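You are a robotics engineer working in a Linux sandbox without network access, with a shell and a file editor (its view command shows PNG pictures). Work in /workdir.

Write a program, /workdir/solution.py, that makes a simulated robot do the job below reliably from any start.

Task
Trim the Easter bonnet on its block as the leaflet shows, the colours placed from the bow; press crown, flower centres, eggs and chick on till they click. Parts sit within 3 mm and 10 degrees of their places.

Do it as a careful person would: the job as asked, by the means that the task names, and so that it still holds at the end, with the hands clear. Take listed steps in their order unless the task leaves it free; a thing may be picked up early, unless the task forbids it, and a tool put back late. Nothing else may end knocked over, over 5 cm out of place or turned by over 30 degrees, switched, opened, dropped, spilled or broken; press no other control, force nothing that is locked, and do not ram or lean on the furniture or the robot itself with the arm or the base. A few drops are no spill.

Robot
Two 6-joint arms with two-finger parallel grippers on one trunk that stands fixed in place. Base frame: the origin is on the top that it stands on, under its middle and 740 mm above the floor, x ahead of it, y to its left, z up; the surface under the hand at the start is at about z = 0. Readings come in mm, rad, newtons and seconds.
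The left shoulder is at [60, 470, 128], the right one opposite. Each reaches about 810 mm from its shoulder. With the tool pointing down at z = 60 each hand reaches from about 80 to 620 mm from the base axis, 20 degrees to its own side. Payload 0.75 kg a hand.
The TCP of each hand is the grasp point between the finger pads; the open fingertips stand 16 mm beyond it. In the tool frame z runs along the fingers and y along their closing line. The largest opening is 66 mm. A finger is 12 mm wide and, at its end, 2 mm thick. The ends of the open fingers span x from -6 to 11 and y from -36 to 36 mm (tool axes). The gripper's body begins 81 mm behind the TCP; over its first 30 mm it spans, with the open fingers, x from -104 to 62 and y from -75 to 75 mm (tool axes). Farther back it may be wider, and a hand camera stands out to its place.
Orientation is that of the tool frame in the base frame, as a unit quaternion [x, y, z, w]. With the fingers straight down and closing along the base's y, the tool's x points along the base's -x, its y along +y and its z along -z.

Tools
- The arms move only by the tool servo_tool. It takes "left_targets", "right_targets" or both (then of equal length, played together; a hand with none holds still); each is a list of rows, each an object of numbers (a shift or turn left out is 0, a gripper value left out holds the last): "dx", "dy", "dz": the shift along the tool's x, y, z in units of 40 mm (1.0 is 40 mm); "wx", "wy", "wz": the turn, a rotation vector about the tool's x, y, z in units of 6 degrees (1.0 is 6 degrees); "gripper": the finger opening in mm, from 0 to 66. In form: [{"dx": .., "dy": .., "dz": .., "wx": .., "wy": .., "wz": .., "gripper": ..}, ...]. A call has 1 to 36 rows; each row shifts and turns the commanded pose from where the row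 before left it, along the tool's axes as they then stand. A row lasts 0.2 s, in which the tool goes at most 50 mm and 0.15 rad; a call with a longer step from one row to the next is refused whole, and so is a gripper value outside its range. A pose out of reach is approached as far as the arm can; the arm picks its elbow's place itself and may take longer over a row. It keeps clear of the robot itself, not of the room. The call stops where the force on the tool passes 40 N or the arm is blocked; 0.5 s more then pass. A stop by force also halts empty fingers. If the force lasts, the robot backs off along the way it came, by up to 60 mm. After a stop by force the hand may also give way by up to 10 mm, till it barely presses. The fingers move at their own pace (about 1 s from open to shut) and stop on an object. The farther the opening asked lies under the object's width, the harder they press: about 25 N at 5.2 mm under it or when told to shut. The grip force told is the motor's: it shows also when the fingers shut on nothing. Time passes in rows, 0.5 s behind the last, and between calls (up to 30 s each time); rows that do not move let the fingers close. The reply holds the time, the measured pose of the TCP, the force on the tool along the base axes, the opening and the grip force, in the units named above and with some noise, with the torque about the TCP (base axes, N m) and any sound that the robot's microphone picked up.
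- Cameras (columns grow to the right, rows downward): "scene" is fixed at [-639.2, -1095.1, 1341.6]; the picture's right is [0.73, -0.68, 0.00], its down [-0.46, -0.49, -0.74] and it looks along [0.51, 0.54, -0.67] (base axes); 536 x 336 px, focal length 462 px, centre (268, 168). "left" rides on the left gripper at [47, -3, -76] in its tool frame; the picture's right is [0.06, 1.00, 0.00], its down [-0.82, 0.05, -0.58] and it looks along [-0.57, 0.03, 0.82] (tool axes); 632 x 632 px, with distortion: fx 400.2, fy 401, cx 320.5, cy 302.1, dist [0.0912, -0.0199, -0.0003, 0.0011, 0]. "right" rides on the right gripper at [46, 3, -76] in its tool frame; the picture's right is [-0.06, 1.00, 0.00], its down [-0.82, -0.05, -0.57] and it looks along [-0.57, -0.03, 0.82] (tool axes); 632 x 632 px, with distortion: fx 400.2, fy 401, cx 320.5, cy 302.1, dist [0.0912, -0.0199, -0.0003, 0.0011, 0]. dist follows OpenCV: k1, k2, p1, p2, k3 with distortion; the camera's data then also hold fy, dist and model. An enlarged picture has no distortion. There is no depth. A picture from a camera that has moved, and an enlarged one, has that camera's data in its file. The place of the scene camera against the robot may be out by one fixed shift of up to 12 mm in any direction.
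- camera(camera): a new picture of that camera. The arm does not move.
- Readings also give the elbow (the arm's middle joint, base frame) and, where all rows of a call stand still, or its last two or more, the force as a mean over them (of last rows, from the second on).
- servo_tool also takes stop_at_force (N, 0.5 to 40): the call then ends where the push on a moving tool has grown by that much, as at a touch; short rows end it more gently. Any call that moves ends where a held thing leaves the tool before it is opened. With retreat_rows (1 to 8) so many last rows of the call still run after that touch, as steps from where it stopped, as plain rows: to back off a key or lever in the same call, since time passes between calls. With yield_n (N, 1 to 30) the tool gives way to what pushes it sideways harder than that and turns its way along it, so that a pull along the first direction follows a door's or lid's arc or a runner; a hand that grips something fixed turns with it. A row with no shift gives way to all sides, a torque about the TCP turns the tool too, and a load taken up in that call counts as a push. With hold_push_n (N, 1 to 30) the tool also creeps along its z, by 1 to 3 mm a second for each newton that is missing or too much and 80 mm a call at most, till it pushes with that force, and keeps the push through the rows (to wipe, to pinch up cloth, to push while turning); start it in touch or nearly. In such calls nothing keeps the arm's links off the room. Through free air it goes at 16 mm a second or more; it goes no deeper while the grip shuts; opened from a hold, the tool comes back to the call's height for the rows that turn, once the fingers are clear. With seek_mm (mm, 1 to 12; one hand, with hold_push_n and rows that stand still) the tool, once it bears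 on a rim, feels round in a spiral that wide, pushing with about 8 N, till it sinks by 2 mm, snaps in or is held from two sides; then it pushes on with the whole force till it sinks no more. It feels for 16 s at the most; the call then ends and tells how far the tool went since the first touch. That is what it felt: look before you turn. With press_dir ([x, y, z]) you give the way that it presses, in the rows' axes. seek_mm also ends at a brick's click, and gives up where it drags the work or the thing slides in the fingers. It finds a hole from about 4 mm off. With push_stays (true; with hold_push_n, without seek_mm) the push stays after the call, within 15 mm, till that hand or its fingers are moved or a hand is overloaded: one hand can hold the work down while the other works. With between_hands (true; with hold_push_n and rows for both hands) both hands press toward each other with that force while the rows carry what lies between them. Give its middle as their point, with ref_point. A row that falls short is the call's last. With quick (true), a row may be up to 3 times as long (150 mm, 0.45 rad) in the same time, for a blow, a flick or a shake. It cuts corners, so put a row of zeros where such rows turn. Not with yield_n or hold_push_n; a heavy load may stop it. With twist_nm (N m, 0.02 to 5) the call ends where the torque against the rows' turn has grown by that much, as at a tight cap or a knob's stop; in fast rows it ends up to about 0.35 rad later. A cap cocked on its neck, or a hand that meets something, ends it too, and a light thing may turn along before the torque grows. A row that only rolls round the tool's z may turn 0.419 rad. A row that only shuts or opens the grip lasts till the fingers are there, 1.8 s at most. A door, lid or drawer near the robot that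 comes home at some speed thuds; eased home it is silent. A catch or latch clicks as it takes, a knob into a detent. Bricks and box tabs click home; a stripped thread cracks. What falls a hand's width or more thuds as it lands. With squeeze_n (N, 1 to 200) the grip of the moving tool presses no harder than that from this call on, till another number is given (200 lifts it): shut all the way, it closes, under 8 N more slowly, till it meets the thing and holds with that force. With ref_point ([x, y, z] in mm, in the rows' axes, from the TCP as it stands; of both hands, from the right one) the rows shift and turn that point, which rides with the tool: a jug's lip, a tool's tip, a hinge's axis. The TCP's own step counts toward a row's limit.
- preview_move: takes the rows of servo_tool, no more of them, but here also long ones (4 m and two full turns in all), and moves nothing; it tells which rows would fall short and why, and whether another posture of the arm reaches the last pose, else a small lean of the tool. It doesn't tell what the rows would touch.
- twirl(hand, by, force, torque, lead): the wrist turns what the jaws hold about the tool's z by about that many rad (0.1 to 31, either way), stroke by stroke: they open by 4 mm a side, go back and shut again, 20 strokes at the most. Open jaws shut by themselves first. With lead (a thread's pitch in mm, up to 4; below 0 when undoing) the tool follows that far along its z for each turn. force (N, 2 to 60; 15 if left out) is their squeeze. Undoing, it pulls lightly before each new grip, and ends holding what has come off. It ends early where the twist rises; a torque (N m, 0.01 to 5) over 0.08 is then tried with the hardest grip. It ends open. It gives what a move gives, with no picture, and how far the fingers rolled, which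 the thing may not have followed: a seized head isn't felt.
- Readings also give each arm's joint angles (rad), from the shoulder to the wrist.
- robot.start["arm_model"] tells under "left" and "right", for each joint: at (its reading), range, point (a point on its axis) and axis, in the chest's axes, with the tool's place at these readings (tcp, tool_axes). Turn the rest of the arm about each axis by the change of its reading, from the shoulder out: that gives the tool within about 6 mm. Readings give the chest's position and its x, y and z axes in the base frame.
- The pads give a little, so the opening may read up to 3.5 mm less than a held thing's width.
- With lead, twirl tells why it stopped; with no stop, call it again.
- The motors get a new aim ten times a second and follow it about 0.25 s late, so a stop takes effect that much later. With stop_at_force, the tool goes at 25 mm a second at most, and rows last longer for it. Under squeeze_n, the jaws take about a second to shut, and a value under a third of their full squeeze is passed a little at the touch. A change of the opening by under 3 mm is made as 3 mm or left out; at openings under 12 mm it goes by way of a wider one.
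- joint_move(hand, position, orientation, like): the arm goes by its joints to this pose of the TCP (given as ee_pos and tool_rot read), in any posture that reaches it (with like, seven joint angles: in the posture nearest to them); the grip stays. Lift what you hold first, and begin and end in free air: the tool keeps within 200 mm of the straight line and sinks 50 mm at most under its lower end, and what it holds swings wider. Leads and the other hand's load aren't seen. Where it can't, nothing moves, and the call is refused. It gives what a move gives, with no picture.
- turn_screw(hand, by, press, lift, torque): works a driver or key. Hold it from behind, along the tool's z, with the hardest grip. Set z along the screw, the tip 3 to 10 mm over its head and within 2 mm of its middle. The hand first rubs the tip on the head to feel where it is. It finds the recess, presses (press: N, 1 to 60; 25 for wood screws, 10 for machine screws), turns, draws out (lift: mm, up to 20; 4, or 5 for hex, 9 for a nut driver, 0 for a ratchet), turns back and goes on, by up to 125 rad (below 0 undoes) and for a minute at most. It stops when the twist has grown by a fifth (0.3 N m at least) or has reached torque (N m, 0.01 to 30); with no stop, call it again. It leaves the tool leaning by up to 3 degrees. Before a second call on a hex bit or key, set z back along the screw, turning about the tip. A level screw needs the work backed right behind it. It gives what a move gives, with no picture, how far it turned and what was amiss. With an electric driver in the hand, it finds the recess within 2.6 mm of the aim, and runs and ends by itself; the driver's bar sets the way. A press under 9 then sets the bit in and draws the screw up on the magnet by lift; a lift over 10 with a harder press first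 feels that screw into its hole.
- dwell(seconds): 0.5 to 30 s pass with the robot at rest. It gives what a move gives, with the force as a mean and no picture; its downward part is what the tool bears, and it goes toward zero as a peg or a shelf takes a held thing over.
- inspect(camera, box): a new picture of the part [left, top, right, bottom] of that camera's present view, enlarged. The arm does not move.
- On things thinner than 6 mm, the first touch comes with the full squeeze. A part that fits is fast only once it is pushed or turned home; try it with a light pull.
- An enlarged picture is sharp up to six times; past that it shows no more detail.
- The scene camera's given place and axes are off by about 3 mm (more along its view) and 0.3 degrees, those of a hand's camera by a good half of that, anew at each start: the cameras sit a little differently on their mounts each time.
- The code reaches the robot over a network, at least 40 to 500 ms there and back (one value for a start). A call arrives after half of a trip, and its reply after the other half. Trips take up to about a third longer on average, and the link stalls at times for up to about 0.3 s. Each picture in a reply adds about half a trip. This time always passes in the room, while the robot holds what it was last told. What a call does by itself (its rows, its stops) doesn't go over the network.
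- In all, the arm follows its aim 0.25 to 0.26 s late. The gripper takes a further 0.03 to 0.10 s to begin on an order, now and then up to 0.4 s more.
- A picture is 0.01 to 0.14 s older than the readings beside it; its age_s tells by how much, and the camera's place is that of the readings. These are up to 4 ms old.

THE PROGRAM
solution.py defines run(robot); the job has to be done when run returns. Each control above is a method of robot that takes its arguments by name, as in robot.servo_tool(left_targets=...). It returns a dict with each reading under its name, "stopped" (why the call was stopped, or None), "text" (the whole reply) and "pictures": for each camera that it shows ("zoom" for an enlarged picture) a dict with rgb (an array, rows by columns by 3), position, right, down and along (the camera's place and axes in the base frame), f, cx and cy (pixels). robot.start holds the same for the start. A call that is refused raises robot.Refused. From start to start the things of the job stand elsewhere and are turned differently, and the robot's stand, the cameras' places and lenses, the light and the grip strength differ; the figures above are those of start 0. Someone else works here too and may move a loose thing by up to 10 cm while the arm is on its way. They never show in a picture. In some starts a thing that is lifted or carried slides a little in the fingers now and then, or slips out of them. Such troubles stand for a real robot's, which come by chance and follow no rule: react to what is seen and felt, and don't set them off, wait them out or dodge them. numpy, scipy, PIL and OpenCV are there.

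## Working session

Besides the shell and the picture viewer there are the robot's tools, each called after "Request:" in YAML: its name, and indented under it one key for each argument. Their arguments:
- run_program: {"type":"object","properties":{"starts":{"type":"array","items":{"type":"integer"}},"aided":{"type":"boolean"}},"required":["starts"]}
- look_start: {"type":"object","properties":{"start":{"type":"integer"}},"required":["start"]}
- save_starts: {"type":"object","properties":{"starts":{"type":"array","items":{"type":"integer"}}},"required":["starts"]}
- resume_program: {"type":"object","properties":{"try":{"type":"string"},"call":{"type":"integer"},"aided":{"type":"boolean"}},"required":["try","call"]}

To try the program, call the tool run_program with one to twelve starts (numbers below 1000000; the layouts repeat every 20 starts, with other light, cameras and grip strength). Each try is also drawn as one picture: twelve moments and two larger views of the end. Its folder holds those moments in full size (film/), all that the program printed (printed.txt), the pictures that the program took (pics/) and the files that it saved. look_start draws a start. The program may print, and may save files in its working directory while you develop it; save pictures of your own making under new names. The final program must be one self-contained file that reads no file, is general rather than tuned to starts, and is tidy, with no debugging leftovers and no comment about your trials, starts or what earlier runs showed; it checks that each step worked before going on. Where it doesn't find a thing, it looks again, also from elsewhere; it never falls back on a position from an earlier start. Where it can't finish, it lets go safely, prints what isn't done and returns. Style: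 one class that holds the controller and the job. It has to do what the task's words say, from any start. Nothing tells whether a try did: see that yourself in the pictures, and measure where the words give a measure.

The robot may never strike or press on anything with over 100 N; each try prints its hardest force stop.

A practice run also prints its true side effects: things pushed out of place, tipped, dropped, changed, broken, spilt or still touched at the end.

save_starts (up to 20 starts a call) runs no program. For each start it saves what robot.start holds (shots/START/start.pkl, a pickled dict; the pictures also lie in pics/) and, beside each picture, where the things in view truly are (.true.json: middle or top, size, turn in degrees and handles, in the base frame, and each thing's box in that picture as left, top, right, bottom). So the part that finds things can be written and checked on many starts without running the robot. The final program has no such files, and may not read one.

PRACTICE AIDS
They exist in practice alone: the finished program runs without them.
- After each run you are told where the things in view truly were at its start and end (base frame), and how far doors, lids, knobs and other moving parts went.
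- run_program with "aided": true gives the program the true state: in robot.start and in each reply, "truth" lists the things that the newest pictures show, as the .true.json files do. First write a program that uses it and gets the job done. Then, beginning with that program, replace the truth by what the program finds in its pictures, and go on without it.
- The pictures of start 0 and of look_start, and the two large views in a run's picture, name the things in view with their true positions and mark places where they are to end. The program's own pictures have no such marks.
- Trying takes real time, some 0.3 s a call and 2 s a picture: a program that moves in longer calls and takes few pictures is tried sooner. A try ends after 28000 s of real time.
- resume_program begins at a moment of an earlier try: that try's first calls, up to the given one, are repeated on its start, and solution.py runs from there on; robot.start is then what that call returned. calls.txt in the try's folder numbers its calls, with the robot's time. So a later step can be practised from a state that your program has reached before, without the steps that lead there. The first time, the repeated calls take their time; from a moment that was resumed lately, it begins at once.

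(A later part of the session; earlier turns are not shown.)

```bash
cd /workdir; cat src/55_look.py
```

```text
    def isolate(self, view, thing, placed=True):
        """The picture without the things that could be taken for this one by their colour, nor what it lies under."""
        brim, crown = self.the("brim"), self.the("crown")
        alike = [other for other in self.things if other is not thing and other is not brim and other.known != LOST
                 and is_colour(LABEL[other.sort[1]], thing.sort[1])]
        if thing.kind == "egg":
            alike = [other for other in alike if placed and not rides(thing, other)]
        masked = self.without(view, alike)
        if thing.kind == "nest" and brim.step:
            masked.label = np.where(silhouette(view, RIM, brim.frame), view.label, masked.label)
        if thing.kind == "band" and crown.step:
            hide(masked, CROWN_HEAD, crown.frame)
        if placed and thing.kind != "block" and middle(thing.kind, thing.frame)[2] < 30:
            hide(masked, RIM if brim.step else BLOCK_FACE, shifted(self.the("block").frame, UP * (BLOCK_TOP - 2)))
        return masked

    def look_at(self, place, distance, earlier=(), wish=None, ignored=()):
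        """A clear picture of the place from that far: along other lines than the earlier views, or along the wished one."""
        room, hollow, options = self.room(), self.room(*ignored, hollow=True), []
        leans, rolls = np.meshgrid(np.arange(-30, 46, 15) * DEG, np.arange(-150, 151, 25) * DEG)
        for hand in HANDS:
            rot = downward(heading(place - SHOULDER[hand]), leans.ravel()) @ spin(2, rolls.ravel())
            sight = rot @ unit(np.array([-0.4, 0, 1]))
            tools = pose(place - sight * distance - rot @ self.mounts[hand][:3, 3], rot)
            q = self.solve(tools, hand)
            rays = place - sight[:, None, None] * np.arange(12, 100, 8)[:, None, None]
            blocked = np.clip((10 - clearance(hollow, rays)) / 8, 0, 1)
            cost = norm((q - self.q[hand]) * [1.5, 1.5, 1, 0.5, 0.5, 0.35]) + 3 * (hand != self.hand) + 1.5 * blocked.sum(1)
            cost += 0.2 / np.maximum(self.leeway(q, hand), 0.01) + 6 * np.maximum(sight[:, 2] + 0.8, 0)
            cost += sum(10 * np.maximum(0.7 - norm(sight - unit(place - view.frame[:3, 3])), 0) for view in earlier)
            cost += 0 if wish is None else 10 * norm(sight - unit(wish))
            able = (self.leeway(q, hand) > 0.08) & (leeway_in(room, tools, hand_balls(WIDEST)) > 12)
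            options += [(cost[k], hand, q[k]) for k in np.flatnonzero(able)]
        if not options and distance < 300:
            return self.look_at(place, distance + 50, earlier, wish, ignored)
        if options:
            _, hand, q = min(options, key=lambda option: option[0])
            self.use(hand)
            self.travel(q, WIDEST)
        return self.look()

    def refit(self, thing):
        """Find the resting thing anew from here, about as it was. False if it isn't seen so."""
        view, form, colour = self.isolate(self.look(), thing), SHAPES[thing.kind], thing.sort[1]
        starts = [thing.frame, search(view, form, colour, [thing.frame], 8)[1][0]]
        fits = [fit([view], form, colour, start, [4, 4, 1.2, 0.02, 0.02, 0.05], (12, 6, 4, 2.5, 2)) for start in starts]
        best = max((judge([view], thing.sort, found) for found in fits), key=lambda found: found.quality)
        self.note("refit", thing.kind, best.share, best.filled, gap(best.frame, thing.frame) * [1, 1, 1, 57, 57, 57], best.shown, round(tilt(best.frame) / DEG))
        self.show(view, (thing.kind, best.frame))
        least = 0.33 if thing.kind in CUPS and lean_of(view.tool) > 0.45 else 0.5
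        if best.quality < max(0.25, least - 0.1 * len(self.failed)):
            return False
        if thing.kind == "centre" and not self.failed and belied(view, best.frame):
            return False
        thing.frame = best.frame
        return True

    def borne(self, thing, frame):
        """Whether the part can rest in that pose: not in the air, the table or a seated part, nor on the leaflet's page."""
        place, low = middle(thing.kind, frame), levels(thing.kind, frame).min()
        fall = min(low, clearance(self.room(thing), np.r_[place[:2], low][None]))
        taken = any(other.step and other.sort == thing.sort and norm(middle(other.kind, other.frame) - place) < 12
                    for other in self.things)
        return low > -12 and fall < 15 and not taken and self.heights[cell_of(place + [23, 0, 0])] <= CLUTTER_HEIGHT

    def inspect(self, thing, least=0.35):
        """Look at the thing from two sides, to learn just how it lies. False if it isn't there."""
        form, place, views = SHAPES[thing.kind], middle(thing.kind, thing.frame), []
        for _ in range(2):
            view = self.look_at(place, 135 + 1.4 * form.radius, views, ignored=[thing])
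            views.append(self.isolate(view, thing))
        found = examine(views, thing.sort, np.r_[place[:2], max(levels(thing.kind, thing.frame).min(), 0)], 28, tumbled=True)
        if found:
            self.note("inspect", thing.sort, found.share, found.filled, found.quality, middle(thing.kind, found.frame), round(tilt(found.frame) / DEG), levels(thing.kind, found.frame).min())
            for view in views:
                self.show(view, (thing.kind, found.frame))
        if not found or found.quality < least or not self.borne(thing, found.frame):
            return False
        thing.frame, thing.known = found.frame, SURE
        if thing.kind == "chick" and tilt(thing.frame) < 0.4:
            self.face(thing, views)
        return True

    def face(self, chick, views):
        """Learn which way the standing chick looks, from a picture of its face."""
        for _ in range(4):
            view, frame = max(views, key=lambda view: toward_beak(view, chick.frame)[1]), chick.frame
            for slack in (0.01, 0.01, 0.06):
                frame, clearness = toward_beak(view, frame)
                frame = fit([view], SHAPES["chick"], "gold", frame, [3, 3, 0.7, slack, slack, 0.001], (6, 4, 2.5, 2)).frame
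            chick.frame, head = frame, carry(frame, HEAD[None])[0]
            self.note("face", len(views), clearness, heading(chick.frame[:3, 0]) / DEG, tilt(frame) / DEG)
            self.show(view, ("chick", chick.frame))
            if clearness > 0.35 and unit(view.frame[:3, 3] - head) @ frame[:3, 0] > 0.2:
                break
            earlier, wish = ([], -UP - 0.7 * frame[:3, 0]) if clearness > 0.2 else (views, None)
            views.append(self.look_at(head, 140, earlier, wish, [chick]))

    def sweep(self, place):
        """Pictures of the table round the place, then under the bonnet's brim, then all over."""
        views, block = [], self.the("block").frame[:3, 3]
        for _ in range(3):
            views.append(self.look_at(place, 290, views))
            yield views[-1]
        for way in circle(1, 0, 5):
            yield self.look_at(block + 85 * way + 20 * UP, 220, wish=-way - UP)
        for hand in sorted(HANDS, key=lambda hand: hand != self.hand):
            for where in LOOKOUTS:
                self.use(hand)
                self.travel(lookout(hand, *where), WIDEST)
                yield self.look()

    def locate(self, thing):
        """Make sure of how the thing lies; if it isn't where it was, search for it."""
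        if thing.known != LOST and self.inspect(thing):
            return
        thing.known, thing.sweeps, tried = LOST, thing.sweeps + 1, []
        sorts = [sort for sort in COUNT if sort[1] == thing.sort[1]]
        for view in self.sweep(np.r_[thing.frame[:2, 3], 20]):
            sightings = spot(self.isolate(view, thing, False), sorts, 0, True, self.the("block").frame[:3, 3])
            self.note("sweep", thing.sort, *[(found.sort[0], round(found.quality, 2), middle(found.sort[0], found.frame).round(), round(tilt(found.frame) / DEG)) for found in sightings])
            self.show(view, *[(found.sort[0], found.frame) for found in sightings])
            for found in sorted(sightings, key=lambda found: -found.quality):
                before = sum(clash(found, other) for other in tried)
                if found.sort == thing.sort and self.borne(thing, found.frame) and before < 3:
                    thing.frame = found.frame
                    if self.inspect(thing, 0.32 - 0.07 * before * (thing.kind != "egg")):
                        return self.unmap(thing)
                    tried.append(found)
        raise RuntimeError(f"the {thing.sort[1]} {thing.kind} is nowhere to be seen")

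    def unmap(self, thing):
        """Take the thing off the map, if it was put down there as clutter."""
        form, place = SHAPES[thing.kind], middle(thing.kind, thing.frame)
        if self.heights[cell_of(place)] == CLUTTER_HEIGHT:
            paint(self.heights, circle(form.radius + form.height, 0, at=place), levels(thing.kind, thing.frame).min(), np.minimum)
            self.field = distance_field(self.heights)

    def check_hold(self, view):
        """Find anew how the part sits in the fingers."""
        thing, local = self.held, altered(view, frame=self.mounts[self.hand])
        form, colour = SHAPES[thing.kind], thing.sort[1]
        if thing.kind in SOFT:
            form = squashed(form, thing.hold[1, :3], min(1, (self.opening[self.hand] + 1.7) / thing.width))

        def fitted(start, slack):
            return judge([local], thing.sort, fit([local], form, colour, start, slack, (12, 6, 4, 2.5, 2)), form)

        fits = [fitted(thing.hold, [2, 0.7, 1, 0.02, 0.08, 0.05])]
        if fits[0].quality < 0.8 * thing.hold_quality:
            pivot = pose(FINGERTIP - UP * 5)
            swung = pivot @ pose(rot=spin(1, np.arange(-70, 71, 10) * DEG)) @ inv(pivot) @ thing.hold
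            scores, starts = map(np.concatenate, zip(*(search(local, form, colour, [start], 10) for start in swung)))
            fits += [fitted(start, [4, 0.7, 4, 0.05, 0.15, 0.1]) for start in starts[np.argsort(-scores)[:4]]]
            self.note("searched")
        found = max(fits, key=lambda found: found.quality)
        self.note("hold", found.share, found.filled, gap(found.frame, thing.hold) * [1, 1, 1, 57, 57, 57], self.opening[self.hand])
        self.show(view, (form, view.tool @ found.frame))
        seen = self.opening[self.hand] > 0.4 * thing.width and found.filled > 0.35 and found.share > 0.3
        swung = thing.kind == "brim" and angle_between(found.frame, thing.hold) > 0.12
        if seen:
            thing.hold, thing.hold_quality = found.frame, found.quality
        if swung or not seen:
            thing.known = ROUGH
            raise RuntimeError("the part isn't in the fingers as it was")

    def move_bonnet(self, frame):
        """Take that for the brim's pose, and so for that of the block and all that sits on it."""
        self.the("brim").frame = frame
        self.the("block").frame = pose(frame[:3, 3] * [1, 1, 0])
        for thing in self.things:
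            if thing.step:
                thing.frame = self.seat(thing.step)

    def check_bonnet(self, views):
        """Find the brim on the block anew, near to where it was. False if the pictures don't show it there."""
        brim, held = self.the("brim"), [self.held] if self.held else []
        on_top = [thing for thing in self.things if thing.step and thing is not brim]
        frame = standing([*brim.frame[:2, 3], BLOCK_TOP], heading(brim.frame[:3, 0]))
        masked = [self.without(view, on_top + held) for view in views]
        rim = fit(masked, RIM, "straw", frame, BRIM_SLACK, (16, 8, 4, 2))
        form, frame = trimmed(brim, on_top), standing([*rim.frame[:2, 3], BLOCK_TOP], heading(frame[:3, 0]))
        masked = [self.without(view, [thing for thing in on_top if thing.kind in ("centre", "chick")] + held) for view in views]
        frame = frame @ pose(rot=spin(2, brim_turn(masked, form, frame)))
        found = fit(masked, form, "straw", frame, BRIM_SLACK, (6, 3, 2, 2))
        self.note("bonnet", rim.share, rim.points, gap(found.frame, brim.frame) * [1, 1, 1, 57, 57, 57], found.frame[2, 3])
        self.show(views[-1], (form, found.frame), *([(self.held.kind, views[-1].tool @ self.held.hold)] if self.held else []))
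        if rim.share > 0.4:
            self.move_bonnet(found.frame)
        return rim.share > 0.4

    def review(self):
        """Make sure of where the block stands, and of where the bow of the brim on it points."""
        block, brim, views = self.the("block"), self.the("brim"), []
        if not brim.step:
            return self.locate(block)
        for _ in range(5):
            view = self.look_at(brim.frame[:3, 3], 270, views)
            views.append(view)
            level = standing([*brim.frame[:2, 3], BLOCK_TOP], heading(brim.frame[:3, 0]))
            starts = level, search(view, RIM, "straw", [level], 110)[1][0]
            rim = max((fit([view], RIM, "straw", start, BRIM_SLACK, (24, 12, 6, 3, 2)) for start in starts), key=lambda rim: rim.points)
            frame = toward_bow(view, rim.frame)
            self.note("review", rim.share, rim.points, frame is not None and gap(frame, brim.frame) * [1, 1, 1, 57, 57, 57])
            if frame is not None and rim.share > 0.3:
                self.move_bonnet(frame)
                if self.check_bonnet([view]):
                    block.known = SURE
                    return
        if not self.the("crown").step:
            brim.step, brim.known = None, LOST
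        raise RuntimeError("the brim and its bow aren't to be seen on the block")

    def in_place(self, thing, step):
        """Whether the part is where the step wants it, or needs only to be pressed down."""
        off = gap(thing.frame, self.seat(step, thing.frame))
        twisted = thing.kind in (*CUPS, "chick") and abs(off[5]) > min(5 + len(self.failed), 8) * DEG
        self.note("in_place", thing.kind, off * [1, 1, 1, 57, 57, 57])
        return (norm(off[:2]) < 4 and -4 < off[2] < (8 if thing.kind in CLICKING else 3)
                and tilt(thing.frame) < 8 * DEG and not twisted)

    def check_seat(self, thing, step):
        """Whether the part that was just let go is seen to sit in its place."""
        view, seat = self.look(), self.seat(step, thing.frame)
        if not self.check_bonnet([self.without(view, [thing])]):
            return False
        view = self.isolate(view, thing)
        found = fit([view], SHAPES[thing.kind], thing.sort[1], seat, [3, 3, 1.5, 0.05, 0.05, 0.2], (12, 6, 4, 2.5, 2))
        self.note("seat", thing.kind, judge([view], thing.sort, found).share, found.filled)
        self.show(view, (thing.kind, found.frame))
        thing.frame = found.frame
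        return judge([view], thing.sort, found).quality > 0.45 and self.in_place(thing, step)

    def check_below(self, view, step):
        """Make sure that the part is still there on which this step's part is to lie."""
        for thing in sorted(self.stack(step), key=lambda thing: thing.frame[2, 3])[-1:]:
            share = coloured(self.without(view, [self.held]), thing.sort, thing.frame)
            self.note("below", thing.sort, share)
            if share is not None and share < 0.15:
                thing.step, thing.known = None, LOST
                raise RuntimeError(f"the {thing.sort[1]} {thing.kind} is gone from its place")
```

```bash
cd /workdir; cat src/35_detect.py
```

```text
# ---------------------------------------------------------------- finding things

COUNT = {("block", "wood"): 1, ("brim", "straw"): 1, ("crown", "straw"): 1, ("band", "lilac"): 1, ("nest", "brown"): 1,
         ("leaf", "green"): 3, ("large", "pink"): 1, ("large", "lilac"): 1, ("large", "purple"): 1,
         ("small", "purple"): 1, ("small", "white"): 1, ("small", "pink"): 1, ("centre", "gold"): 3,
         ("chick", "gold"): 1, ("egg", "blue"): 1, ("egg", "orange"): 1, ("egg", "lime"): 1}
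ROLLING = ("egg", "centre", "chick")
WORK_AREA = (np.array([150., 100.]), 800.)
LOST, ROUGH, SURE = range(3)    # how well a thing's pose is known


def part(sort, frame, known):
    """A thing of the job; step is the leaflet's step that it is in place for, sweeps how often it has been searched for."""
    return SimpleNamespace(sort=sort, kind=sort[0], frame=frame, known=known, step=None, sweeps=0)


def middle(kind, frame):
    return frame[..., :3, 3] + frame[..., :3, 2] * SHAPES[kind].height / 2


def standing(place, yaw):
    return pose(place, spin(2, yaw))


def levels(kind, frame):
    """Heights of the points all over the part."""
    return carry(frame, np.vstack(SHAPES[kind].solids[None]))[..., 2]


def rested(kind, place, yaw, tip, twist=0.):
    """The part twisted, tipped toward the heading yaw, and set down with its middle over the place."""
    rot = spin(2, yaw) @ spin(1, tip) @ spin(2, twist)
    frame = pose(place - rot[..., 2] * SHAPES[kind].height / 2, rot)
    return shifted(frame, UP * (place[2] - levels(kind, frame).min(-1))[..., None])


def stances(kind, place, tumbled):
    """The ways in which the part may rest at that place: as it is laid out, or after a fall."""
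    period = SHAPES[kind].period if kind != "brim" else 0
    twists = np.arange(6) * period / 6 if period else np.zeros(1)
    frames = [*standing(place, twists), *(rested(kind, place, np.arange(16) * np.pi / 8, np.pi / 2) if kind in ROLLING else [])]
    if tumbled and kind != "block":
        frames += [] if kind in ("brim", "band") else [*rested(kind, place, twists, np.pi)]
        for tip in {"brim": (12, 24), "band": (12, 25, 45, 65, 90)}.get(kind, (25, 50, 75, 100, 130, 155)):
            frames += [*rested(kind, place, np.arange(12)[:, None] * np.pi / 6, tip * DEG, twists[::3]).reshape(-1, 4, 4)]
    return frames


def silhouette(view, form, frame):
    mask = np.zeros(view.label.shape, np.uint8)
    for solid in form.solids[None]:
        hull = cv2.convexHull(np.float32(np.clip(project(view, carry(frame, solid)), -4000, 4000)))
        cv2.fillConvexPoly(mask, np.int32(hull * 16), 1, shift=4)
    return mask


def hide(view, form, frame, margin=2):
    """Mark what this shape covers in the picture as not to be seen."""
    if (frame[:3, 3] - view.frame[:3, 3]) @ view.frame[:3, 2] > form.radius / 2:
        view.label[cv2.dilate(silhouette(view, form, frame), np.ones((2 * margin + 1,) * 2)) > 0] = LABEL["dark"]


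def toward_bow(view, frame):
    """The brim's pose, turned to where the picture shows its red bow; None if it doesn't."""
    arcs = np.stack([circle(radius, 5, 360) for radius in range(80, 90, 2)])
    red = np.mean(labels_at(view, project(view, carry(frame, arcs))) == LABEL["red"], 0)
    windows = np.array([np.roll(red, -k) for k in range(-9, 10)])
    best = windows.sum(0).argmax()
    if windows[:, best].sum() > 4:
        return frame @ pose(rot=spin(2, (best + np.average(range(-9, 10), weights=windows[:, best])) * DEG))


def toward_beak(view, frame):
    """The chick upright, turned about its head to where the picture shows its beak and eyes; and how clearly it does."""
    turned = pose(carry(frame, HEAD[None])[0], spin(2, np.arange(360) * DEG)) @ pose(-HEAD)
    head, beak, eyes = (np.log(colours_at(view, project(view, carry(turned, points))) + 8)
                        for points in (HEAD[None] + UP * 8, BEAK, EYES))
    red = beak - np.median(head, 0)
    front = np.sum(turned[:, :3, 0] * unit(view.frame[:3, 3] - carry(frame, HEAD[None])), 1)
    score = np.mean(red[..., 0] - red[..., 1], 1) + 0.2 * np.mean(np.median(head[..., 0]) - eyes[..., 0], 1)
    score = np.mean([np.roll(score, k) for k in range(-3, 4)], 0) * np.clip(1 + 3 * front, 0, 1)
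    return turned[score.argmax()], score.max()


def belied(view, frame):
    """Whether the end of a flower centre that faces the camera has a bore where none belongs, or none where one does."""
    along = unit(view.frame[:3, 3] - frame[:3, 3]) @ frame[:3, 2]
    z = SHAPES["centre"].height * (along > 0)
    rings = carry(frame, np.array([circle(1.2, z, 12), circle(4.3, z, 12)]))
    inner, outer = np.median(colours_at(view, project(view, rings))[..., 0], 1)
    return abs(along) > 0.4 and (inner < 0.75 * outer) == (along > 0)


def trimmed(brim, things):
    """The shape of the brim with the flowers and eggs among these things on it, and with the pins that still show."""
    solids = {None: RIM.solids[None], "red": SHAPES["brim"].solids["red"], "darker": []}
    frames = [inv(brim.frame) @ thing.frame for thing in things]
    for thing, frame in zip(things, frames):
        if thing.kind in (*CUPS, "egg"):
            solids.setdefault(thing.sort[1], []).extend(carry(frame, solid) for solid in SHAPES[thing.kind].solids[None])
    capped = [frame[:2, 3] for thing, frame in zip(things, frames) if thing.kind in (*ROLLING, "small")]
    pins = SHAPES["brim"].solids["darker"] + [pin(0, 41, DECK + CROWN_PIN_TOP, 0)] * any(thing.kind == "crown" for thing in things)
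    solids["darker"] = [solid for solid in pins if all(norm(solid[0, :2] - place) > 10 for place in capped)]
    return shape({tint: group for tint, group in solids.items() if group}, [], 95., 54.)


def brim_turn(views, form, frame):
    """How far the brim of that shape is turned from that pose, by where the pictures show the colours of all that is on it."""
    turns, score = np.arange(-45, 46) * DEG / 3, 0
    marks = {tint: np.vstack(solids) for tint, solids in form.solids.items() if tint not in (None, "darker", "red")}
    marks = {tint: points[::len(points) // 150] for tint, points in marks.items()}
    marks["red"] = np.array([[83.2 + x, y, 6] for x in (-2, 0, 2) for y in range(-9, 10, 2)])
    for place in (solid[:12, :2].mean(0) for solid in form.solids.get("darker", [])):
        colour = "green" if round((heading(place) / DEG - 20) / 60) % 2 else "brown"
        if norm(place) > 1:
            marks[colour] = np.vstack([*marks.get(colour, []), lathe([(1.2, z) for z in range(4, 18, 3)], 4, place)])
    for view in views:
        for colour, points in marks.items():
            labels = labels_at(view, project(view, carry(frame @ pose(rot=spin(2, turns)), points)))
            right, hidden = is_colour(labels, colour), labels == LABEL["dark"]
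            score = score + np.sum(right + hidden * right.sum() / (np.sum(~hidden) + 1), 1)
    return turns[np.argmax(np.convolve(np.pad(score, 2, "edge"), [1, 2, 3, 2, 1], "valid") - 300 * np.abs(turns))]


def judge(views, sort, found, form=None):
    """Add how much of the fitted part shows, has its colour, and has bare table around it; and one figure for all that."""
    form, labels, within, around = form or SHAPES[sort[0]], [], [], []
    for view in views:
        points, normals = outline(view, form.solids[None], found.frame)
        pixels = project(view, carry(found.frame, points))
        labels.append(view.label[silhouette(view, form, found.frame) > 0])
        within.append(labels_at(view, pixels - 3 * normals))
        around.append(labels_at(view, pixels + 4 * normals))
    labels, within, around = map(np.concatenate, (labels, within, around))
    found.sort, found.view = sort, views[0]
    found.shown = np.sum(within != LABEL["dark"]) / (len(within) + 1)
    found.filled = is_colour(labels, sort[1], True).sum() / (np.sum(labels != LABEL["dark"]) + 1)
    found.bare = np.sum(around == LABEL["table"]) / (np.sum(around != LABEL["dark"]) + 1)
    found.quality = found.share * found.filled
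    return found


def slack_of(kind, frame, tumbled=False):
    """How far the pose of a resting part is free to differ from the one assumed."""
    if tumbled and kind != "block":
        return np.r_[20, 20, 12, [0.15 if tilt(frame) > 0.1 or kind != "brim" else 0.03] * 2, 0.3]
    return np.r_[20, 20, 6 if kind in ROLLING else 1, [0.15 if tilt(frame) > 0.1 else 0.01] * 2, 0.3]


def examine(views, sort, place, around, doubt=0., tumbled=False):
    """The best fit of this sort of part within about around mm of the place. Doubt (0 to 1) is that in the camera's pose."""
    (kind, colour), form = sort, SHAPES[sort[0]]
    scores, frames = map(np.array, zip(*(search(view, form, colour, stances(kind, place, tumbled), around) for view in views)))
    places, misses = meeting(views, middle(kind, frames))
    scores, frames = scores.mean(0) - 0.02 * misses, shifted(frames[0], places - middle(kind, frames[0]))
    best = None
    for k in np.argsort(-scores)[:5 * len(views) if tumbled else 3 if kind in ROLLING else 1]:
        if scores[k] < max(0.4 if tumbled else 0.45, scores.max() - 0.12):
            break
        slack = slack_of(kind, frames[k], tumbled) + doubt * np.array([0, 0, 30, 0.08, 0.08, 0])
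        size = form.radius * views[0].focal[0] / norm(frames[k, :3, 3] - views[0].frame[:3, 3])
        coarse = [size * 0.3 * doubt + 8, size * 0.15 * doubt + 8] if doubt > 0.5 else [max(4, size / 6)] * tumbled
        found = fit(views, form, colour, frames[k], slack, [*coarse, max(4, size / 8), 4, 2.5, 2])
        if kind == "brim" and (frame := toward_bow(views[0], found.frame)) is not None:
            found = fit(views, form, colour, frame, slack, (5, 3, 2, 2))
        judge(views, sort, found)
        found.quality += 0.5 * (scores[k] - scores.max())
        found.quality -= 0.15 * sum(belied(view, found.frame) for view in views if kind == "centre" and len(views) > 1)
        if best is None or found.quality > best.quality:
            best = found
    return best


def spot(view, sorts, doubt=0., tumbled=False, bonnet=None):
    """All parts of these sorts that the picture shows on the table, or on the bonnet if its place is given."""
    results, bare = [], cv2.integral(np.uint8(view.label == LABEL["table"]))
    for colour in dict.fromkeys(sort[1] for sort in sorts):
        mask = np.uint8(view.label == LABEL[colour] if colour == "lime" else is_colour(view.label, colour))
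        for _ in range(3):
            mask = cv2.morphologyEx(cv2.morphologyEx(mask, cv2.MORPH_CLOSE, np.ones((3, 3))), cv2.MORPH_OPEN, np.ones((3, 3)))
            count, blobs, stats, centres = cv2.connectedComponentsWithStats(mask)
            for k in range(1, count):
                left, top = np.maximum(stats[k, :2] - stats[k, 2:4].max(), 0)
                right, bottom = np.minimum(stats[k, :2] + stats[k, 2:4] + stats[k, 2:4].max(), view.size)
                on_table = bare[bottom, right] - bare[top, right] - bare[bottom, left] + bare[top, left] > stats[k, 4] / 2
                fits = []
                for sort, level in ((sort, level) for sort in sorts for level in (0, BLOCK_TOP + 6)):
                    form = SHAPES[sort[0]]
                    place = at_height(view, centres[k], level + min(form.radius, form.height / 2))
                    if sort[1] != colour or stats[k, 4] <= 30 or place is None or norm(place[:2] - WORK_AREA[0]) > WORK_AREA[1]:
                        continue
                    if not (bonnet is not None and norm((place - bonnet)[:2]) < 100 if level else on_table):
                        continue
                    distance = norm(place - view.frame[:3, 3])
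                    fill = stats[k, 4] * (distance / view.focal[0]) ** 2 / (np.pi * form.radius ** 2)
                    if distance < 650 and view.frame[2, 3] > 0.45 * distance and 0.2 < fill < 5:
                        fits.append(examine([view], sort, np.r_[place[:2], level], form.radius * 1.2, doubt, tumbled))
                best = max(filter(None, fits), key=lambda found: found.quality, default=None)
                if best and best.quality > 0.35 and best.shown > 0.3:
                    results.append(best)
                    mask[cv2.dilate(silhouette(view, SHAPES[best.sort[0]], best.frame), np.ones((5, 5))) > 0] = 0
                else:
                    mask[blobs == k] = 0
    return results


def coloured(view, sort, frame, block=None):
    """The share of the part's silhouette that has its colour; None if less than half of it shows past the block."""
    points = np.vstack(SHAPES[sort[0]].solids[None])[::7]
    points = carry(frame, points if sort[0] == "band" else points * 0.75 + np.array([0, 0, points[:, 2].mean()]) * 0.25)
    labels, sights = labels_at(view, project(view, points)), points - view.frame[:3, 3]
    clear = (labels != LABEL["dark"]) & (sights @ view.frame[:3, 2] > 20)
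    if block is not None:
        clear &= norm((points + sights * (BLOCK_TOP - points[:, 2:]) / sights[:, 2:] - block.frame[:3, 3])[:, :2]) > 80
    return np.mean(is_colour(labels[clear], sort[1], True)) if clear.mean() > 0.5 else None


def apart(one, other):
    return norm(middle(one.sort[0], one.frame) - middle(other.sort[0], other.frame))


def clash(one, other):
    """Whether these two can't both be where they seem to be."""
    sizes = sorted(SHAPES[found.sort[0]].radius for found in (one, other))
    nested = (one.sort[0] in ROLLING) != (other.sort[0] in ROLLING) and one.sort[1] != other.sort[1]
    return apart(one, other) < 0.7 * sum(sizes) and not nested


def gather(sightings, views):
    """Merge what several pictures show into things, and keep the best attested ones."""
    groups, candidates, things = [], [], []
    for found in sorted(sightings, key=lambda found: -found.quality * found.points ** 0.3):
        alike = [group for group in groups if group[0].sort == found.sort and clash(group[0], found)]
        alike[0].append(found) if alike else groups.append([found])
    block = max((group for group in groups if group[0].sort[0] == "block"), key=len, default=[None])[0]
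    for group in groups:
        (kind, colour), shown = group[0].sort, [found.view for found in group[:5]]
        trials = [fit(shown, SHAPES[kind], colour, found.frame, slack_of(kind, found.frame), (5, 3, 2))
                  for found in group[:3 if kind in ROLLING else 1]]
        best = max(trials, key=lambda trial: trial.share)
        shares = [coloured(view, (kind, colour), best.frame, None if kind == "block" else block) for view in views]
        shares = [share for share in shares if share is not None]
        if shares and np.median(shares) > 0.5:
            score = np.mean(shares) * np.sqrt(len(group)) * np.mean([found.quality for found in group[:3]]) * best.share
            candidates.append((score, part((kind, colour), best.frame, ROUGH if kind in ROLLING else SURE)))
    for score, thing in sorted(candidates, key=lambda pair: -pair[0]):
        wanted = sum(other.sort == thing.sort for other in things) < COUNT[thing.sort]
        if wanted and score > 0.2 and not any(clash(thing, other) for other in things):
            things.append(thing)
    for sort, count in COUNT.items():
        things += [part(sort, pose([300, 0, 0]), LOST) for _ in range(count - sum(thing.sort == sort for thing in things))]
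    return things


# ---------------------------------------------------------------- calibration
# An arm's errors: six joint offsets, the sag of three joints, and nudges of its stand and of its hand.

ERROR_SPREAD = np.r_[0.02, 0.02, 0.02, 0.05, 0.04, 0.06, 0.002, 0.002, 0.01, [6.] * 3, [0.008] * 3, 0.3, 0.3, 0.5, [0.004] * 3]


def gravity(hand, q):
    """Roughly the torque of the arm's weight on each joint, in N m."""
    tool, axes, points = links(hand, q)
    masses = [(7.8, 3, points[..., 1, :] * 0.35 + points[..., 2, :] * 0.65),
              (7.4, 3, points[..., 2, :] * 0.45 + points[..., 3, :] * 0.55),
              (8.8, 5, points[..., 3, :] + 80 * tool[..., :3, 2])]
    torque = np.zeros(q.shape)
    for (weight, _, centre), last in zip(masses, (2, 3, 5)):
        moment = np.cross(centre[..., None, :] - points, [0, 0, -weight / 1000])
        torque[..., :last] += np.sum(moment * axes, -1)[..., :last]
    return torque


def joint_error(hand, q, errors):
    return errors[:6] + gravity(hand, q) * [0, errors[6], errors[7], errors[8], errors[8], 0]


def stand(hand, errors):
    return nudged(pose(SHOULDER[hand]), errors[9:15]) @ pose(-SHOULDER[hand])


def flange(errors):
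    return nudged(pose(FINGERTIP), errors[15:]) @ pose(-FINGERTIP)


def true_tool(hand, q, errors):
    return stand(hand, errors) @ links(hand, q + joint_error(hand, q, errors))[0] @ flange(errors)


def true_joints(hand, tool, errors):
    """The joint readings at which the TCP truly has that pose."""
    q = joints(hand, inv(stand(hand, errors)) @ tool @ inv(flange(errors)))
    return q - joint_error(hand, q, errors)


def mount_by_fingers(views, mount, opening):
    """The camera's pose on the tool, put right by where the fingers are in all of these pictures."""
    view = altered(views[0], frame=mount, rgb=np.uint16([np.median(rows, 0) for rows in zip(*(view.rgb for view in views))]))
    return inv(fit([view], fingers(opening), "dark", pose(), [3, 3, 3, 0.001, 0.001, 0.001], (24, 12, 6, 3, 2)).frame) @ mount


def calibrate(sightings, mounts, errors):
    """Both arms' errors, from fits of things that stand on the table and that several pictures show."""
    marks, index = [], []
    for found in sightings:
        near = [k for k, mark in enumerate(marks) if mark.sort == found.sort
                and (COUNT[mark.sort] == 1 or norm(mark.frame[:2, 3] - found.frame[:2, 3]) < 35)]
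        index.append(near[0] if near else len(marks))
        marks += [] if near else [found]
    index = np.array(index)
    local = np.array([inv(found.view.frame) @ found.frame for found in sightings])
    q = np.array([found.view.q for found in sightings])
    left = np.array([found.view.hand == "left" for found in sightings])
    period = np.array([np.pi / 3 * (SHAPES[found.sort[0]].period == np.pi / 3) for found in sightings])
    roots = []
    for found, turns in zip(sightings, period):
        floor = np.diag(np.square([0.25, 0.25, 0.25, 0.002, 0.002, 0.005 if turns else 10.]))
        axes = np.kron(np.eye(2), found.view.frame[:3, :3])
        firm = axes.T @ found.information @ inv(np.eye(6) + floor @ found.information) @ axes
        values, vectors = np.linalg.eigh((firm + firm.T) / 2)
        roots.append(np.sqrt(np.maximum(values, 0))[:, None] * vectors.T)
    roots, size = np.array(roots), len(ERROR_SPREAD)

    def residuals(x):
        cameras = np.zeros_like(local)
        for hand, mine, own in zip(HANDS, (left, ~left), x[:2 * size].reshape(2, -1) * ERROR_SPREAD):
            cameras[mine] = true_tool(hand, q[mine], own) @ mounts[hand]
        frames, mark = cameras @ local, x[2 * size:].reshape(-1, 3)[index]
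        off = np.c_[frames[:, :2, 3] - mark[:, :2], frames[:, 2, 3], -frames[:, 1, 2], frames[:, 0, 2],
                    wrap(heading(frames[:, :3, 0]) - mark[:, 2] / 50, np.pi / 3) * (period > 0)]
        return (roots @ (off.reshape(-1, 2, 3) @ cameras[:, :3, :3]).reshape(-1, 6, 1))[..., 0]

    x = np.r_[np.concatenate([errors[hand] / ERROR_SPREAD for hand in HANDS]),
              np.ravel([[*mark.frame[:2, 3], 50 * heading(mark.frame[:3, 0])] for mark in marks])]
    prior = np.r_[np.ones(2 * size), np.zeros(3 * len(marks))]
    for width in (100, 30, 10, 5, 3, 3, 3, 3):
        now = residuals(x)
        weight = 1 / np.sqrt(1 + np.sum(now ** 2, 1, keepdims=True) / width ** 2)
        slope = np.array([((residuals(x + step) - now) * weight).ravel() for step in np.eye(len(x)) * 1e-4]) * 1e4
        x = x - np.linalg.solve(slope @ slope.T + np.diag(prior + 1e-4), slope @ (now * weight).ravel() + prior * x)
    return dict(zip(HANDS, x[:2 * size].reshape(2, -1) * ERROR_SPREAD)), norm(residuals(x))
```

```bash
cd /workdir; cat src/45_grips.py src/20_shapes.py; cat devjob.py mk.sh exp/full.py exp/k2.py tmp/ed.py tmp/n6.py
```

```text
# ---------------------------------------------------------------- grips and paths

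# Height on the upright part where the pads meet it, how far the fingertips reach past that, and its width there.
GRIPS = {"brim": (11, 6, 47), "crown": (18, 6, 55), "band": (7, 4.5, 62), "nest": (7.5, 4.5, 45), "leaf": (10, 6, 60),
         "large": (13, 4, 51), "small": (16, 3.8, 33), "egg": (13.6, 6, 25.4), "centre": (20, 4, 16), "chick": (15, 5.5, 28)}
NOTCH_GRIPS = {"leaf": (8, 5, 53), "large": (14, 5, 48), "small": (15, 5, 31)}     # for a cup that lies on its face
SOFT = {"leaf": 0.92, "egg": 0.905, "chick": 0.86}    # felt squashes, holes and all: it is pinched to this share of its width
CUPS = ("leaf", "large", "small")
LYING = {"egg": 100 * DEG, "centre": 86 * DEG, "chick": 97 * DEG}    # how far they tilt when they lie on the table
LEANS = np.array([0, 12, -12, 23, -23, 34, -34, 41, -41, 46, -46, 51, -51, 56, -56]) * DEG
MAX_LEAN, SEAT_LEAN, HOVER, WIDEST = 57 * DEG, 25 * DEG, 50., 66.


def upturned(kind, frame):
    return kind in CUPS and tilt(frame) > 115 * DEG


def grips(kind, frame):
    """Poses of the TCP from which the fingers can take the part, and how wide it is between them."""
    (height, depth, width), axis = GRIPS[kind], frame[:3, 2]
    if upturned(kind, frame):
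        ways = [(*frame[:3, :3] @ way, *NOTCH_GRIPS[kind]) for way in circle(1, 0, 12)[1::2]]
    elif kind in CUPS or abs(axis[2]) > 0.8:
        count = 6 if kind in CUPS else 4 if kind == "chick" else 24
        ways = [(*frame[:3, :3] @ way, height, depth, width) for way in circle(1, 0, count)]
    else:
        level, length = np.cross(UP, axis) / norm(axis[:2]), SHAPES[kind].height
        ways = [(*level * side, min(height, 13.6), 4, width) for side in (-1, 1)]
        ways += [(*axis * side, length / 2, 4, length) for side in (-1, 1) if kind in ("egg", "centre")]
    leans = LEANS if kind in ROLLING or tilt(frame) > 0.3 else LEANS[:7]
    ways, lean = np.repeat(ways, len(leans), 0), np.tile(leans, len(ways))
    across, (height, depth, width) = ways[:, :3], ways[:, 3:].T
    rot = spin(2, heading(across) - np.pi / 2) @ spin(0, np.arcsin(np.clip(across[:, 2], -1, 1))) @ downward(0, lean)
    tips = frame[:3, 3] + axis * height[:, None] + rot[..., 2] * depth[:, None]
    tips[:, 2] = np.maximum(tips[:, 2], max(levels(kind, frame).min(), 0) + 1.5 + 4.8 * np.abs(np.sin(lean)))
    return pose(tips - rot @ FINGERTIP, rot), width


def rides(thing, host):
    """Whether the loose thing lies in or on that cup."""
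    off = middle(thing.kind, thing.frame) - middle(host.kind, host.frame)
    return host.kind in CUPS and not thing.step and off[2] > 1 and norm(off[:2]) < SHAPES[host.kind].radius + 4


def tipped(kind, frame, tip, place, yaws):
    """The part brought to that tilt by the shortest way, turned to these headings, and set down at the place."""
    twists = np.arange(6) * np.pi / 3 if upturned(kind, frame) else [heading(frame[2, :3] * [-1, 1, 1])]
    return np.concatenate([rested(kind, place, yaws, tip, twist) for twist in twists])


def variants(kind, frame):
    """The poses in which the part is just as right as in this one."""
    period = SHAPES[kind].period if kind != "brim" and SHAPES[kind].period else np.pi / 12
    return frame @ pose(rot=spin(2, np.arange(round(2 * np.pi / period)) * period))


def most_like(frames, frame):
    return frames[np.argmin(angle_between(frames, frame))]


def astride(width, spare=8):
    return np.minimum(width + spare, WIDEST)


def leeway(hand, q, wall):
    """How far the arm is from its joints' limits, or (at 250 mm to the rad) from the trunk and the wall on the left."""
    shoulder, way = SHOULDER[hand][:2], np.stack([np.cos(q[..., 0]), np.sin(q[..., 0])], -1)
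    elbow = UPPER_ARM[2] * np.sin(q[..., 1])
    wrist = elbow + UPPER_ARM[0] * np.cos(q[..., 1]) + FOREARM * np.sin(q[..., 1] + q[..., 2])
    by_trunk = norm(shoulder + way * np.minimum(-way @ shoulder, wrist)[..., None]) - 75
    by_wall = wall - shoulder[1] - np.maximum(elbow * way[..., 1], wrist * way[..., 1]) - 50
    by_limits = np.minimum(q - JOINT_LOW, JOINT_HIGH - q).min(-1)
    return np.nan_to_num(np.minimum(by_limits, np.minimum(by_trunk, by_wall) / 250), nan=-1)


def lean_of(tools):
    return np.pi - tilt(tools)


def between(start, end, count=9):
    step = gap(end, start)
    return np.array([nudged(start, step * share) for share in np.linspace(0, 1, count)])


def strides(hand, path):
    """How long each step of a joint path is, with turns counted at 330 mm to the rad."""
    tools = links(hand, path)[0]
    return np.maximum(norm(np.diff(tools[:, :3, 3], axis=0)), 330 * angle_between(tools[1:], tools[:-1])) + 1e-6


def part_points(kind):
    """Points all over the part, close enough together that no pin gets between them."""
    form = SHAPES[kind]
    if kind == "brim":
        return circle(form.radius, 0, 30)
    return lathe([(form.radius * 0.35, 0), (form.radius * 0.7, 0), (form.radius, form.height / 2), (0, form.height)], 10)


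# ---------------------------------------------------------------- shapes of the parts
# Each part's frame has its origin in the middle of its underside and z along its bore.


def circle(radius, z, count=48, at=(0, 0)):
    angle = np.arange(count) * 2 * np.pi / count
    return np.c_[at[0] + radius * np.cos(angle), at[1] + radius * np.sin(angle), np.full(count, float(z))]


def lathe(profile, count=36, at=(0, 0)):
    return np.vstack([circle(radius, z, count, at) for radius, z in profile])


def ball(centre, radii):
    return lathe([(np.sin(a), np.cos(a)) for a in np.linspace(0.1, np.pi - 0.1, 12)], 24) * radii + centre


def crease(radius, z, facing=(0, 1)):
    """A circular edge, seen from the side that its face (outward, upward) is turned to."""
    return circle(radius, z), circle(*facing)


def shape(solids, creases, radius, height, period=0., marks=()):
    """Convex solids by colour (None is the part's own), sharp circles, and the turn that leaves the part alike."""
    return SimpleNamespace(solids=solids, creases=creases, radius=radius, height=height, period=period, marks=marks)


def squashed(form, across, share):
    """The shape pressed to that share of its width along the direction across."""
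    press = np.eye(3) - (1 - share) * np.outer(across, across)
    return shape({tint: [solid @ press for solid in solids] for tint, solids in form.solids.items()},
                 [(ring @ press, faces) for ring, faces in form.creases], form.radius, form.height, form.period, form.marks)


def cup(dish, root, slope, length, curl, widths, radius, height):
    """A disc with six petals; the first one points along x."""
    along, inward = np.array([np.cos(slope), 0, np.sin(slope)]), np.array([-np.sin(slope), 0, np.cos(slope)])
    stations = [0.1, 0.3, 0.45, 0.6, 0.72, 0.82, 0.9, 0.96, 1.]
    petal = np.array([[root, side * width, 0] + along * station * length + inward * (layer + curl * (side * width) ** 2)
                      for station, width in zip(stations, widths) for side in (-1, 0, 1) for layer in (0, 0.3)])
    solids = [petal @ spin(2, k * np.pi / 3).T for k in range(6)] + [lathe(dish)]
    return shape({None: solids}, [crease(2.65, FLOOR)], radius, height, np.pi / 3)


def tube(outer, inner, height):
    stave = np.array([[r * np.cos(a), r * np.sin(a), z] for r in (outer, inner) for a in (-0.11, 0, 0.11)
                      for z in (0, height)])
    staves = [stave @ spin(2, k * np.pi / 15).T for k in range(30)]
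    return shape({None: staves}, [crease(inner, height), crease(outer, height)], outer, height)


def pin(angle, foot, top, orbit):
    at = (orbit * np.cos(angle), orbit * np.sin(angle))
    return lathe([(2, foot), (2, top - 2.2), (0.9, top)], 12, at)


def bow_loop(side):
    return np.array([[83.2 + end * half, side * y, z] for end in (-1, 1) for half, y in ((5.4, 10.6), (1.8, 0)) for z in (2, 6.8)])


BLOCK_TOP, SHEET, DECK, FLOOR, CROWN_TOP, ORBIT = 40.2, 2.4, 3., 1.8, 33.1, 66.
STEM_TOP, PEG_TOP, CROWN_PIN_TOP = 25., 19.7, 51.5
HEAD, EYES = np.array([1.9, 0, 31.1]), np.array([[10., -4.7, 34.2], [10., 4.7, 34.2]])
BEAK = np.array([[12., -1.2, 30.4], [12., 0, 30.4], [12., 1.2, 30.4], [13.2, -0.6, 30.2], [13.2, 0.6, 30.2], [14.2, 0, 30]])
SHAPES = {
    "block": shape({None: [lathe([(78, 0), (78, 35.9), (74.4, 39.5)], 120), lathe([(21.1, 40), (21.1, 55), (10, 67)])]},
                   [crease(76.2, 37.7)], 78., 67.),
    "brim": shape({None: [lathe([(95, 0), (95, SHEET)], 150)], "red": [bow_loop(-1), bow_loop(1)],
                   "darker": [pin((20 + 60 * k) * DEG, 6, STEM_TOP if k % 2 else PEG_TOP, ORBIT) for k in range(6)]},
                  [crease(21, 17.4), crease(23.5, 17.4)], 95., 26., 2 * np.pi),
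    "crown": shape({None: [lathe([(27.5, 0), (27.5, 25.4), (25.4, CROWN_TOP)], 60)], "darker": [pin(0, 35, CROWN_PIN_TOP, 0)]},
                   [crease(25.4, CROWN_TOP)], 27.5, 52.),
    "band": tube(31.1, 28.2, 13.1),
    "leaf": cup([(19.5, 0), (22.3, 4.5)], 18.9, 0.739, 15.1, -0.004, [11.4, 11, 10.3, 8.9, 7.4, 5.7, 3.9, 2.1, 0.6], 30., 12.),
    "large": cup([(13.5, 0), (17, 6)], 11.5, 0.842, 21.1, 0.004, [8.5, 9, 8.9, 10.3, 9.6, 8.3, 6.6, 4.5, 1.7], 25.5, 17.),
    "small": cup([(8.7, 0), (11, 6)], 8.2, 1.085, 17.9, 0.01, [5.3, 6.4, 5.8, 6.7, 6.2, 5.4, 4.3, 2.9, 1.1], 16.5, 17.),
    "centre": shape({None: [lathe([(6, 0), (7.3, 3.6), (7.8, 9.1), (8.1, 14.9), (7.9, 20.4), (6.6, 24)])]},
                    [crease(6.6, 24), crease(6, 0, (0, -1))], 8., 24.),
    "egg": shape({None: [lathe([(6.5, 0), (10, 3.4), (12.1, 8.1), (12.7, 13.6), (12.1, 18.7), (10.4, 23.8), (8.2, 28.2),
                                (5.5, 31.6), (0.2, 33.9)])]},
                 [crease(12.5, 13.5, (1, 0)), crease(12.5, 16, (1, 0)), crease(6.5, 0, (0, -1))], 12.7, 34.,
                 marks=[crease(12.5, 14.8, (1, 0))]),
    "nest": shape({None: [lathe([(12, 0), (17.9, 2.5), (21.8, 5.6), (22.4, 8), (19.2, 12.5)])]},
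                  [crease(2.7, 2.1), crease(16.8, 12.5)], 22.5, 13.),
    "chick": shape({None: [lathe([(8, 0), (11.3, 3.5), (13.2, 9), (13.9, 15), (11.7, 21), (7, 26)]), ball(HEAD, 9.4),
                           ball([0, 11.9, 14.5], [6.5, 2.2, 4.2]), ball([0, -11.9, 14.5], [6.5, 2.2, 4.2])]},
                   [crease(8, 0, (0, -1))], 13.5, 40., 2 * np.pi)}
RIM = shape({None: SHAPES["brim"].solids[None]}, [], 95., SHEET)
BLOCK_FACE = shape({None: [circle(77, 0)]}, [], 77., 0)
CROWN_HEAD = shape({None: [lathe([(27.5, 13.1), (27.5, 25.4), (25.4, CROWN_TOP)], 60)]}, [], 27.5, CROWN_TOP)
FINGERTIP = np.array([3.7, 0., 17.])    # between the very ends of the fingers, in the tool frame


def finger_section(back):
    """Corners of a finger's cross-section that far back from its end, with y counted from the end's inner face."""
    return np.array([[x, y, FINGERTIP[2] - back] for x in (-1.1 - 0.384 * back, 8.5 + 0.203 * back)
                     for y in (0.109 * back, 1.8 + 0.435 * back)])


def fingers(opening, backs=(0, 20, 40, 60)):
    finger = np.vstack([finger_section(back) for back in backs]) + [0, opening / 2, 0]
    return shape({None: [finger, finger * [1, -1, 1]]}, [], 0, 0)

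import pickle,os,time,glob,traceback
np.set_printoptions(precision=2,suppress=True,linewidth=200)
class Cap(BaseException): pass
class Tap:
    def __init__(s,robot): s.robot=robot;s.n=0;s.start=robot.start;s.time=0;s.truth=None;s.odd=None;s.Refused=robot.Refused;s.cap=1e9;s.t0=time.time();s.real=1e9
    def __getattr__(s,name):
        def call(**kw):
            if s.time>s.cap or time.time()-s.t0>s.real: raise Cap()
            r=getattr(s.robot,name)(**kw);s.n+=1;s.time=r.get('time_s',s.time)
            if r.get('truth'): s.truth=r['truth']
            odd=[l for l in r['text'].split('\n') if l.strip() and 'joints allow' not in l and 'stops so far' not in l and not l.startswith(('left_','right_','time_s','chest','truth'))]
            if odd and name!='camera' and odd!=s.odd: print(f'  [{s.n}] TEXT',str(odd)[:300],[k for k in r if not k.startswith(('left','right','time_s','chest','truth','text','stopped','pictures'))])
            if name!='camera': s.odd=odd
            return r
        return call
def draw(view,fits,scale=1):
    im=cv2.resize(np.clip(view.rgb[:,:,::-1]/SHADES,0,255).astype(np.uint8),None,fx=scale,fy=scale,interpolation=cv2.INTER_CUBIC)
    for form,frame,*txt in fits:
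        P=[outline(view,s,frame)[0] for s in form.solids.values()]+[r[0][facing(view,r,frame)] for r in form.creases]
        for u in project(view,carry(frame,np.vstack(P))): cv2.circle(im,tuple(int(v) for v in np.clip((u+.5)*scale,-999,9999)),0,(0,0,255),-1)
    return im
class Dev(Milliner):
    def __init__(s,robot,ck=None):
        c=Tap(robot)
        if ck:
            s.__dict__.update(pickle.load(open(ck,'rb')));s.robot=c;c.n=s.calls;s.clicked=False;s.field=distance_field(s.heights);patch(s);s.read(robot.start if 'left_ee_pos' in robot.start else s.reply)
        else: super().__init__(c)
    def note(s,*w):
        if w[0]=='route' and w[1]<w[2]+5: return
        if w[0]=='MISHAP':
            s.mishaps=getattr(s,'mishaps',0)+1;w=(*w,'@',' < '.join(f'{f.name}:{f.lineno}' for f in traceback.extract_tb(w[1].__traceback__)[::-1]))
        print(f'[{s.robot.n} {s.robot.time:.0f}s {s.hand[0]}]',*[np.round(x,2) if isinstance(x,(float,np.ndarray)) else x for x in w])
    def save(s,tag=''):
        s.calls=s.robot.n;d={k:v for k,v in s.__dict__.items() if k not in('robot','field')};d['reply']={k:v for k,v in s.reply.items() if k!='pictures'}
        d['heights']=np.float32(s.heights)
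        pickle.dump(d,open(f'ck_{s.calls}.pkl','wb'));s.note('checkpoint',tag)
    def look(s):
        p=s.picture();v=s.place_view(s.view_of(s.hand,p));v.n=s.robot.n
        pickle.dump(dict(pic={k:x for k,x in p.items() if k!='rgb'},png=cv2.imencode('.png',p['rgb'])[1],hand=s.hand,opening=dict(s.opening),things=s.things,held=s.held,truth=s.robot.truth),open(f'v_{v.n}.pkl','wb'))
        return v
    def show(s,view,*fits):
        cv2.imwrite(f'd_{view.n}.jpg',draw(view,[(SHAPES[k] if isinstance(k,str) else k,f) for k,f in fits]),[cv2.IMWRITE_JPEG_QUALITY,92])
    def tick_off(s,thing,step):
        super().tick_off(thing,step);s.save()
def patch(m):
    if not hasattr(m,'failed'): m.failed=[]
    m.held=getattr(m,'held',None);m.mishap=None
    m.adrift=getattr(m,"adrift",set());m.wall=getattr(m,"wall",None) or GRID[0,(m.heights==900).all(0),1].min()
    for t in m.things:
        t.sweeps=getattr(t,'sweeps',0)
        if not hasattr(t,'known'): t.known=ROUGH if t.kind in ROLLING else SURE
    for sort,count in COUNT.items():
        m.things+=[part(sort,pose([300,0,0]),LOST) for _ in range(count-sum(t.sort==sort for t in m.things))]
#!/bin/bash
cd /workdir; cat src/*.py devjob.py $1 > solution.py; python -m py_compile solution.py
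class Dev2(Dev):
    def survey(s):
        super().survey();s.save('survey')
        for t in s.things: print('THING',t.sort,middle(t.kind,t.frame).round(1),round(tilt(t.frame)/DEG),t.known)
def run(robot):
    t0=time.time();m=Dev2(robot);m.robot.cap=4300;end=''
    try:
        m.work();m.show(m.look())
    except Cap: end='CAP'
    except Exception: end=traceback.format_exc()[-600:];print(traceback.format_exc())
    print(' '*3100,'END',end,'undone',len(m.undone()),'mishaps',getattr(m,'mishaps',0),m.robot.n,'calls',round(m.robot.time),'s sim',round(time.time()-t0),'s real',round(time.process_time()),'s cpu')
class Pull(Dev):
    def press(s,sideways):
        start,hand=s.tool(),s.hand
        q,aim=s.q[hand],joints(hand,s.command[hand])
        levers=links(hand,q+np.eye(6)/1000)[0][:,2,3]-links(hand,q)[0][2,3]
        print(levers,gap(links(hand,q+SAG*levers)[0],links(hand,q)[0])*[1,1,1,57,57,57])
        for force in range(3,40,3):
            moved=gap(s.tool(),start)
            if s.clicked or s.reply[s.hand+'_force'][2]>32 or moved[2]<-10 or norm(moved[:2])>sideways: break
            if not s.play(links(hand,aim+force*SAG*levers)[0][None],may_stop=True): break
            v=s.look();s.show(v)
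            s.note('press',gap(s.tool(),start)*[1,1,1,57,57,57],s.reply[s.hand+'_force'],[(t['centre'],t['yaw'],t['tilt']) for t in s.robot.truth if 'blue' in t['name'] or 'brim' in t['name']])
def run(robot):
    m=Pull(robot,'/workdir/runs/065_start19/ck_1013.pkl');m.robot.cap=robot.start['time_s']+200
    egg=[t for t in m.things if t.sort==('egg','blue')][0];step=egg.step;egg.step=None
    try:
        m.inspect(egg)
        print(m.tap(egg,step))
    except Cap: pass
def sub(f,a,b,n=1):
    f=[x for x in __import__('glob').glob('/workdir/src/*.py') if f in x][0];s=open(f).read()
    assert s.count(a)>=1 and (n==0 or s.count(a)==n),(f,s.count(a),a)
    open(f,'w').write(s.replace(a,b))
exec(open('/workdir/tmp/crop.py').read())
import re
from collections import defaultdict
R=defaultdict(list);cnt=0
for run in sys.argv[1:]:
    m=None
    for l in open(f'/workdir/runs/{run}/printed.txt'):
        mm=re.match(r"\[(\d+) \d+s .\] refit (\w+) (\S+) (\S+)",l)
        if not mm: continue
        cnt+=1
        if cnt%3 and float(mm[3])>.55: continue
        n,kind=int(mm[1]),mm[2];m,v=loadv(run,n,m)
        th=min((t for t in m.things if t.kind==kind and not t.step),key=lambda t:norm((t.frame[:3,3]-v.tool[:3,3])[:2]))
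        form,colour=SHAPES[kind],th.sort[1];res=[]
        for new in (0,1):
            w=altered(v)
            if new:
                near=cv2.dilate(silhouette(v,fingers(m.opening[m.hand],(0,20,40,60,85)),v.tool),np.ones((15,15)))>0
                w.label[(w.label==LABEL['dark'])&~near]=LABEL['table']
            w=m.isolate(w,th)
            starts=[th.frame,search(w,form,colour,[th.frame],8)[1][0]]
            res.append(max((judge([w],th.sort,fit([w],form,colour,s,[4,4,1.2,.02,.02,.05],(12,6,4,2.5,2))) for s in starts),key=lambda f:f.quality))
        d=norm(gap(res[1].frame,res[0].frame)[:3])
        R[th.sort].append((res[0].quality,res[1].quality,d,res[0].points,res[1].points))
        if abs(res[0].quality-res[1].quality)>.12 or d>1: print(run,n,th.sort,np.round(R[th.sort][-1],2))
for k,v in sorted(R.items()): print(k,len(v),np.mean(v,0))
```

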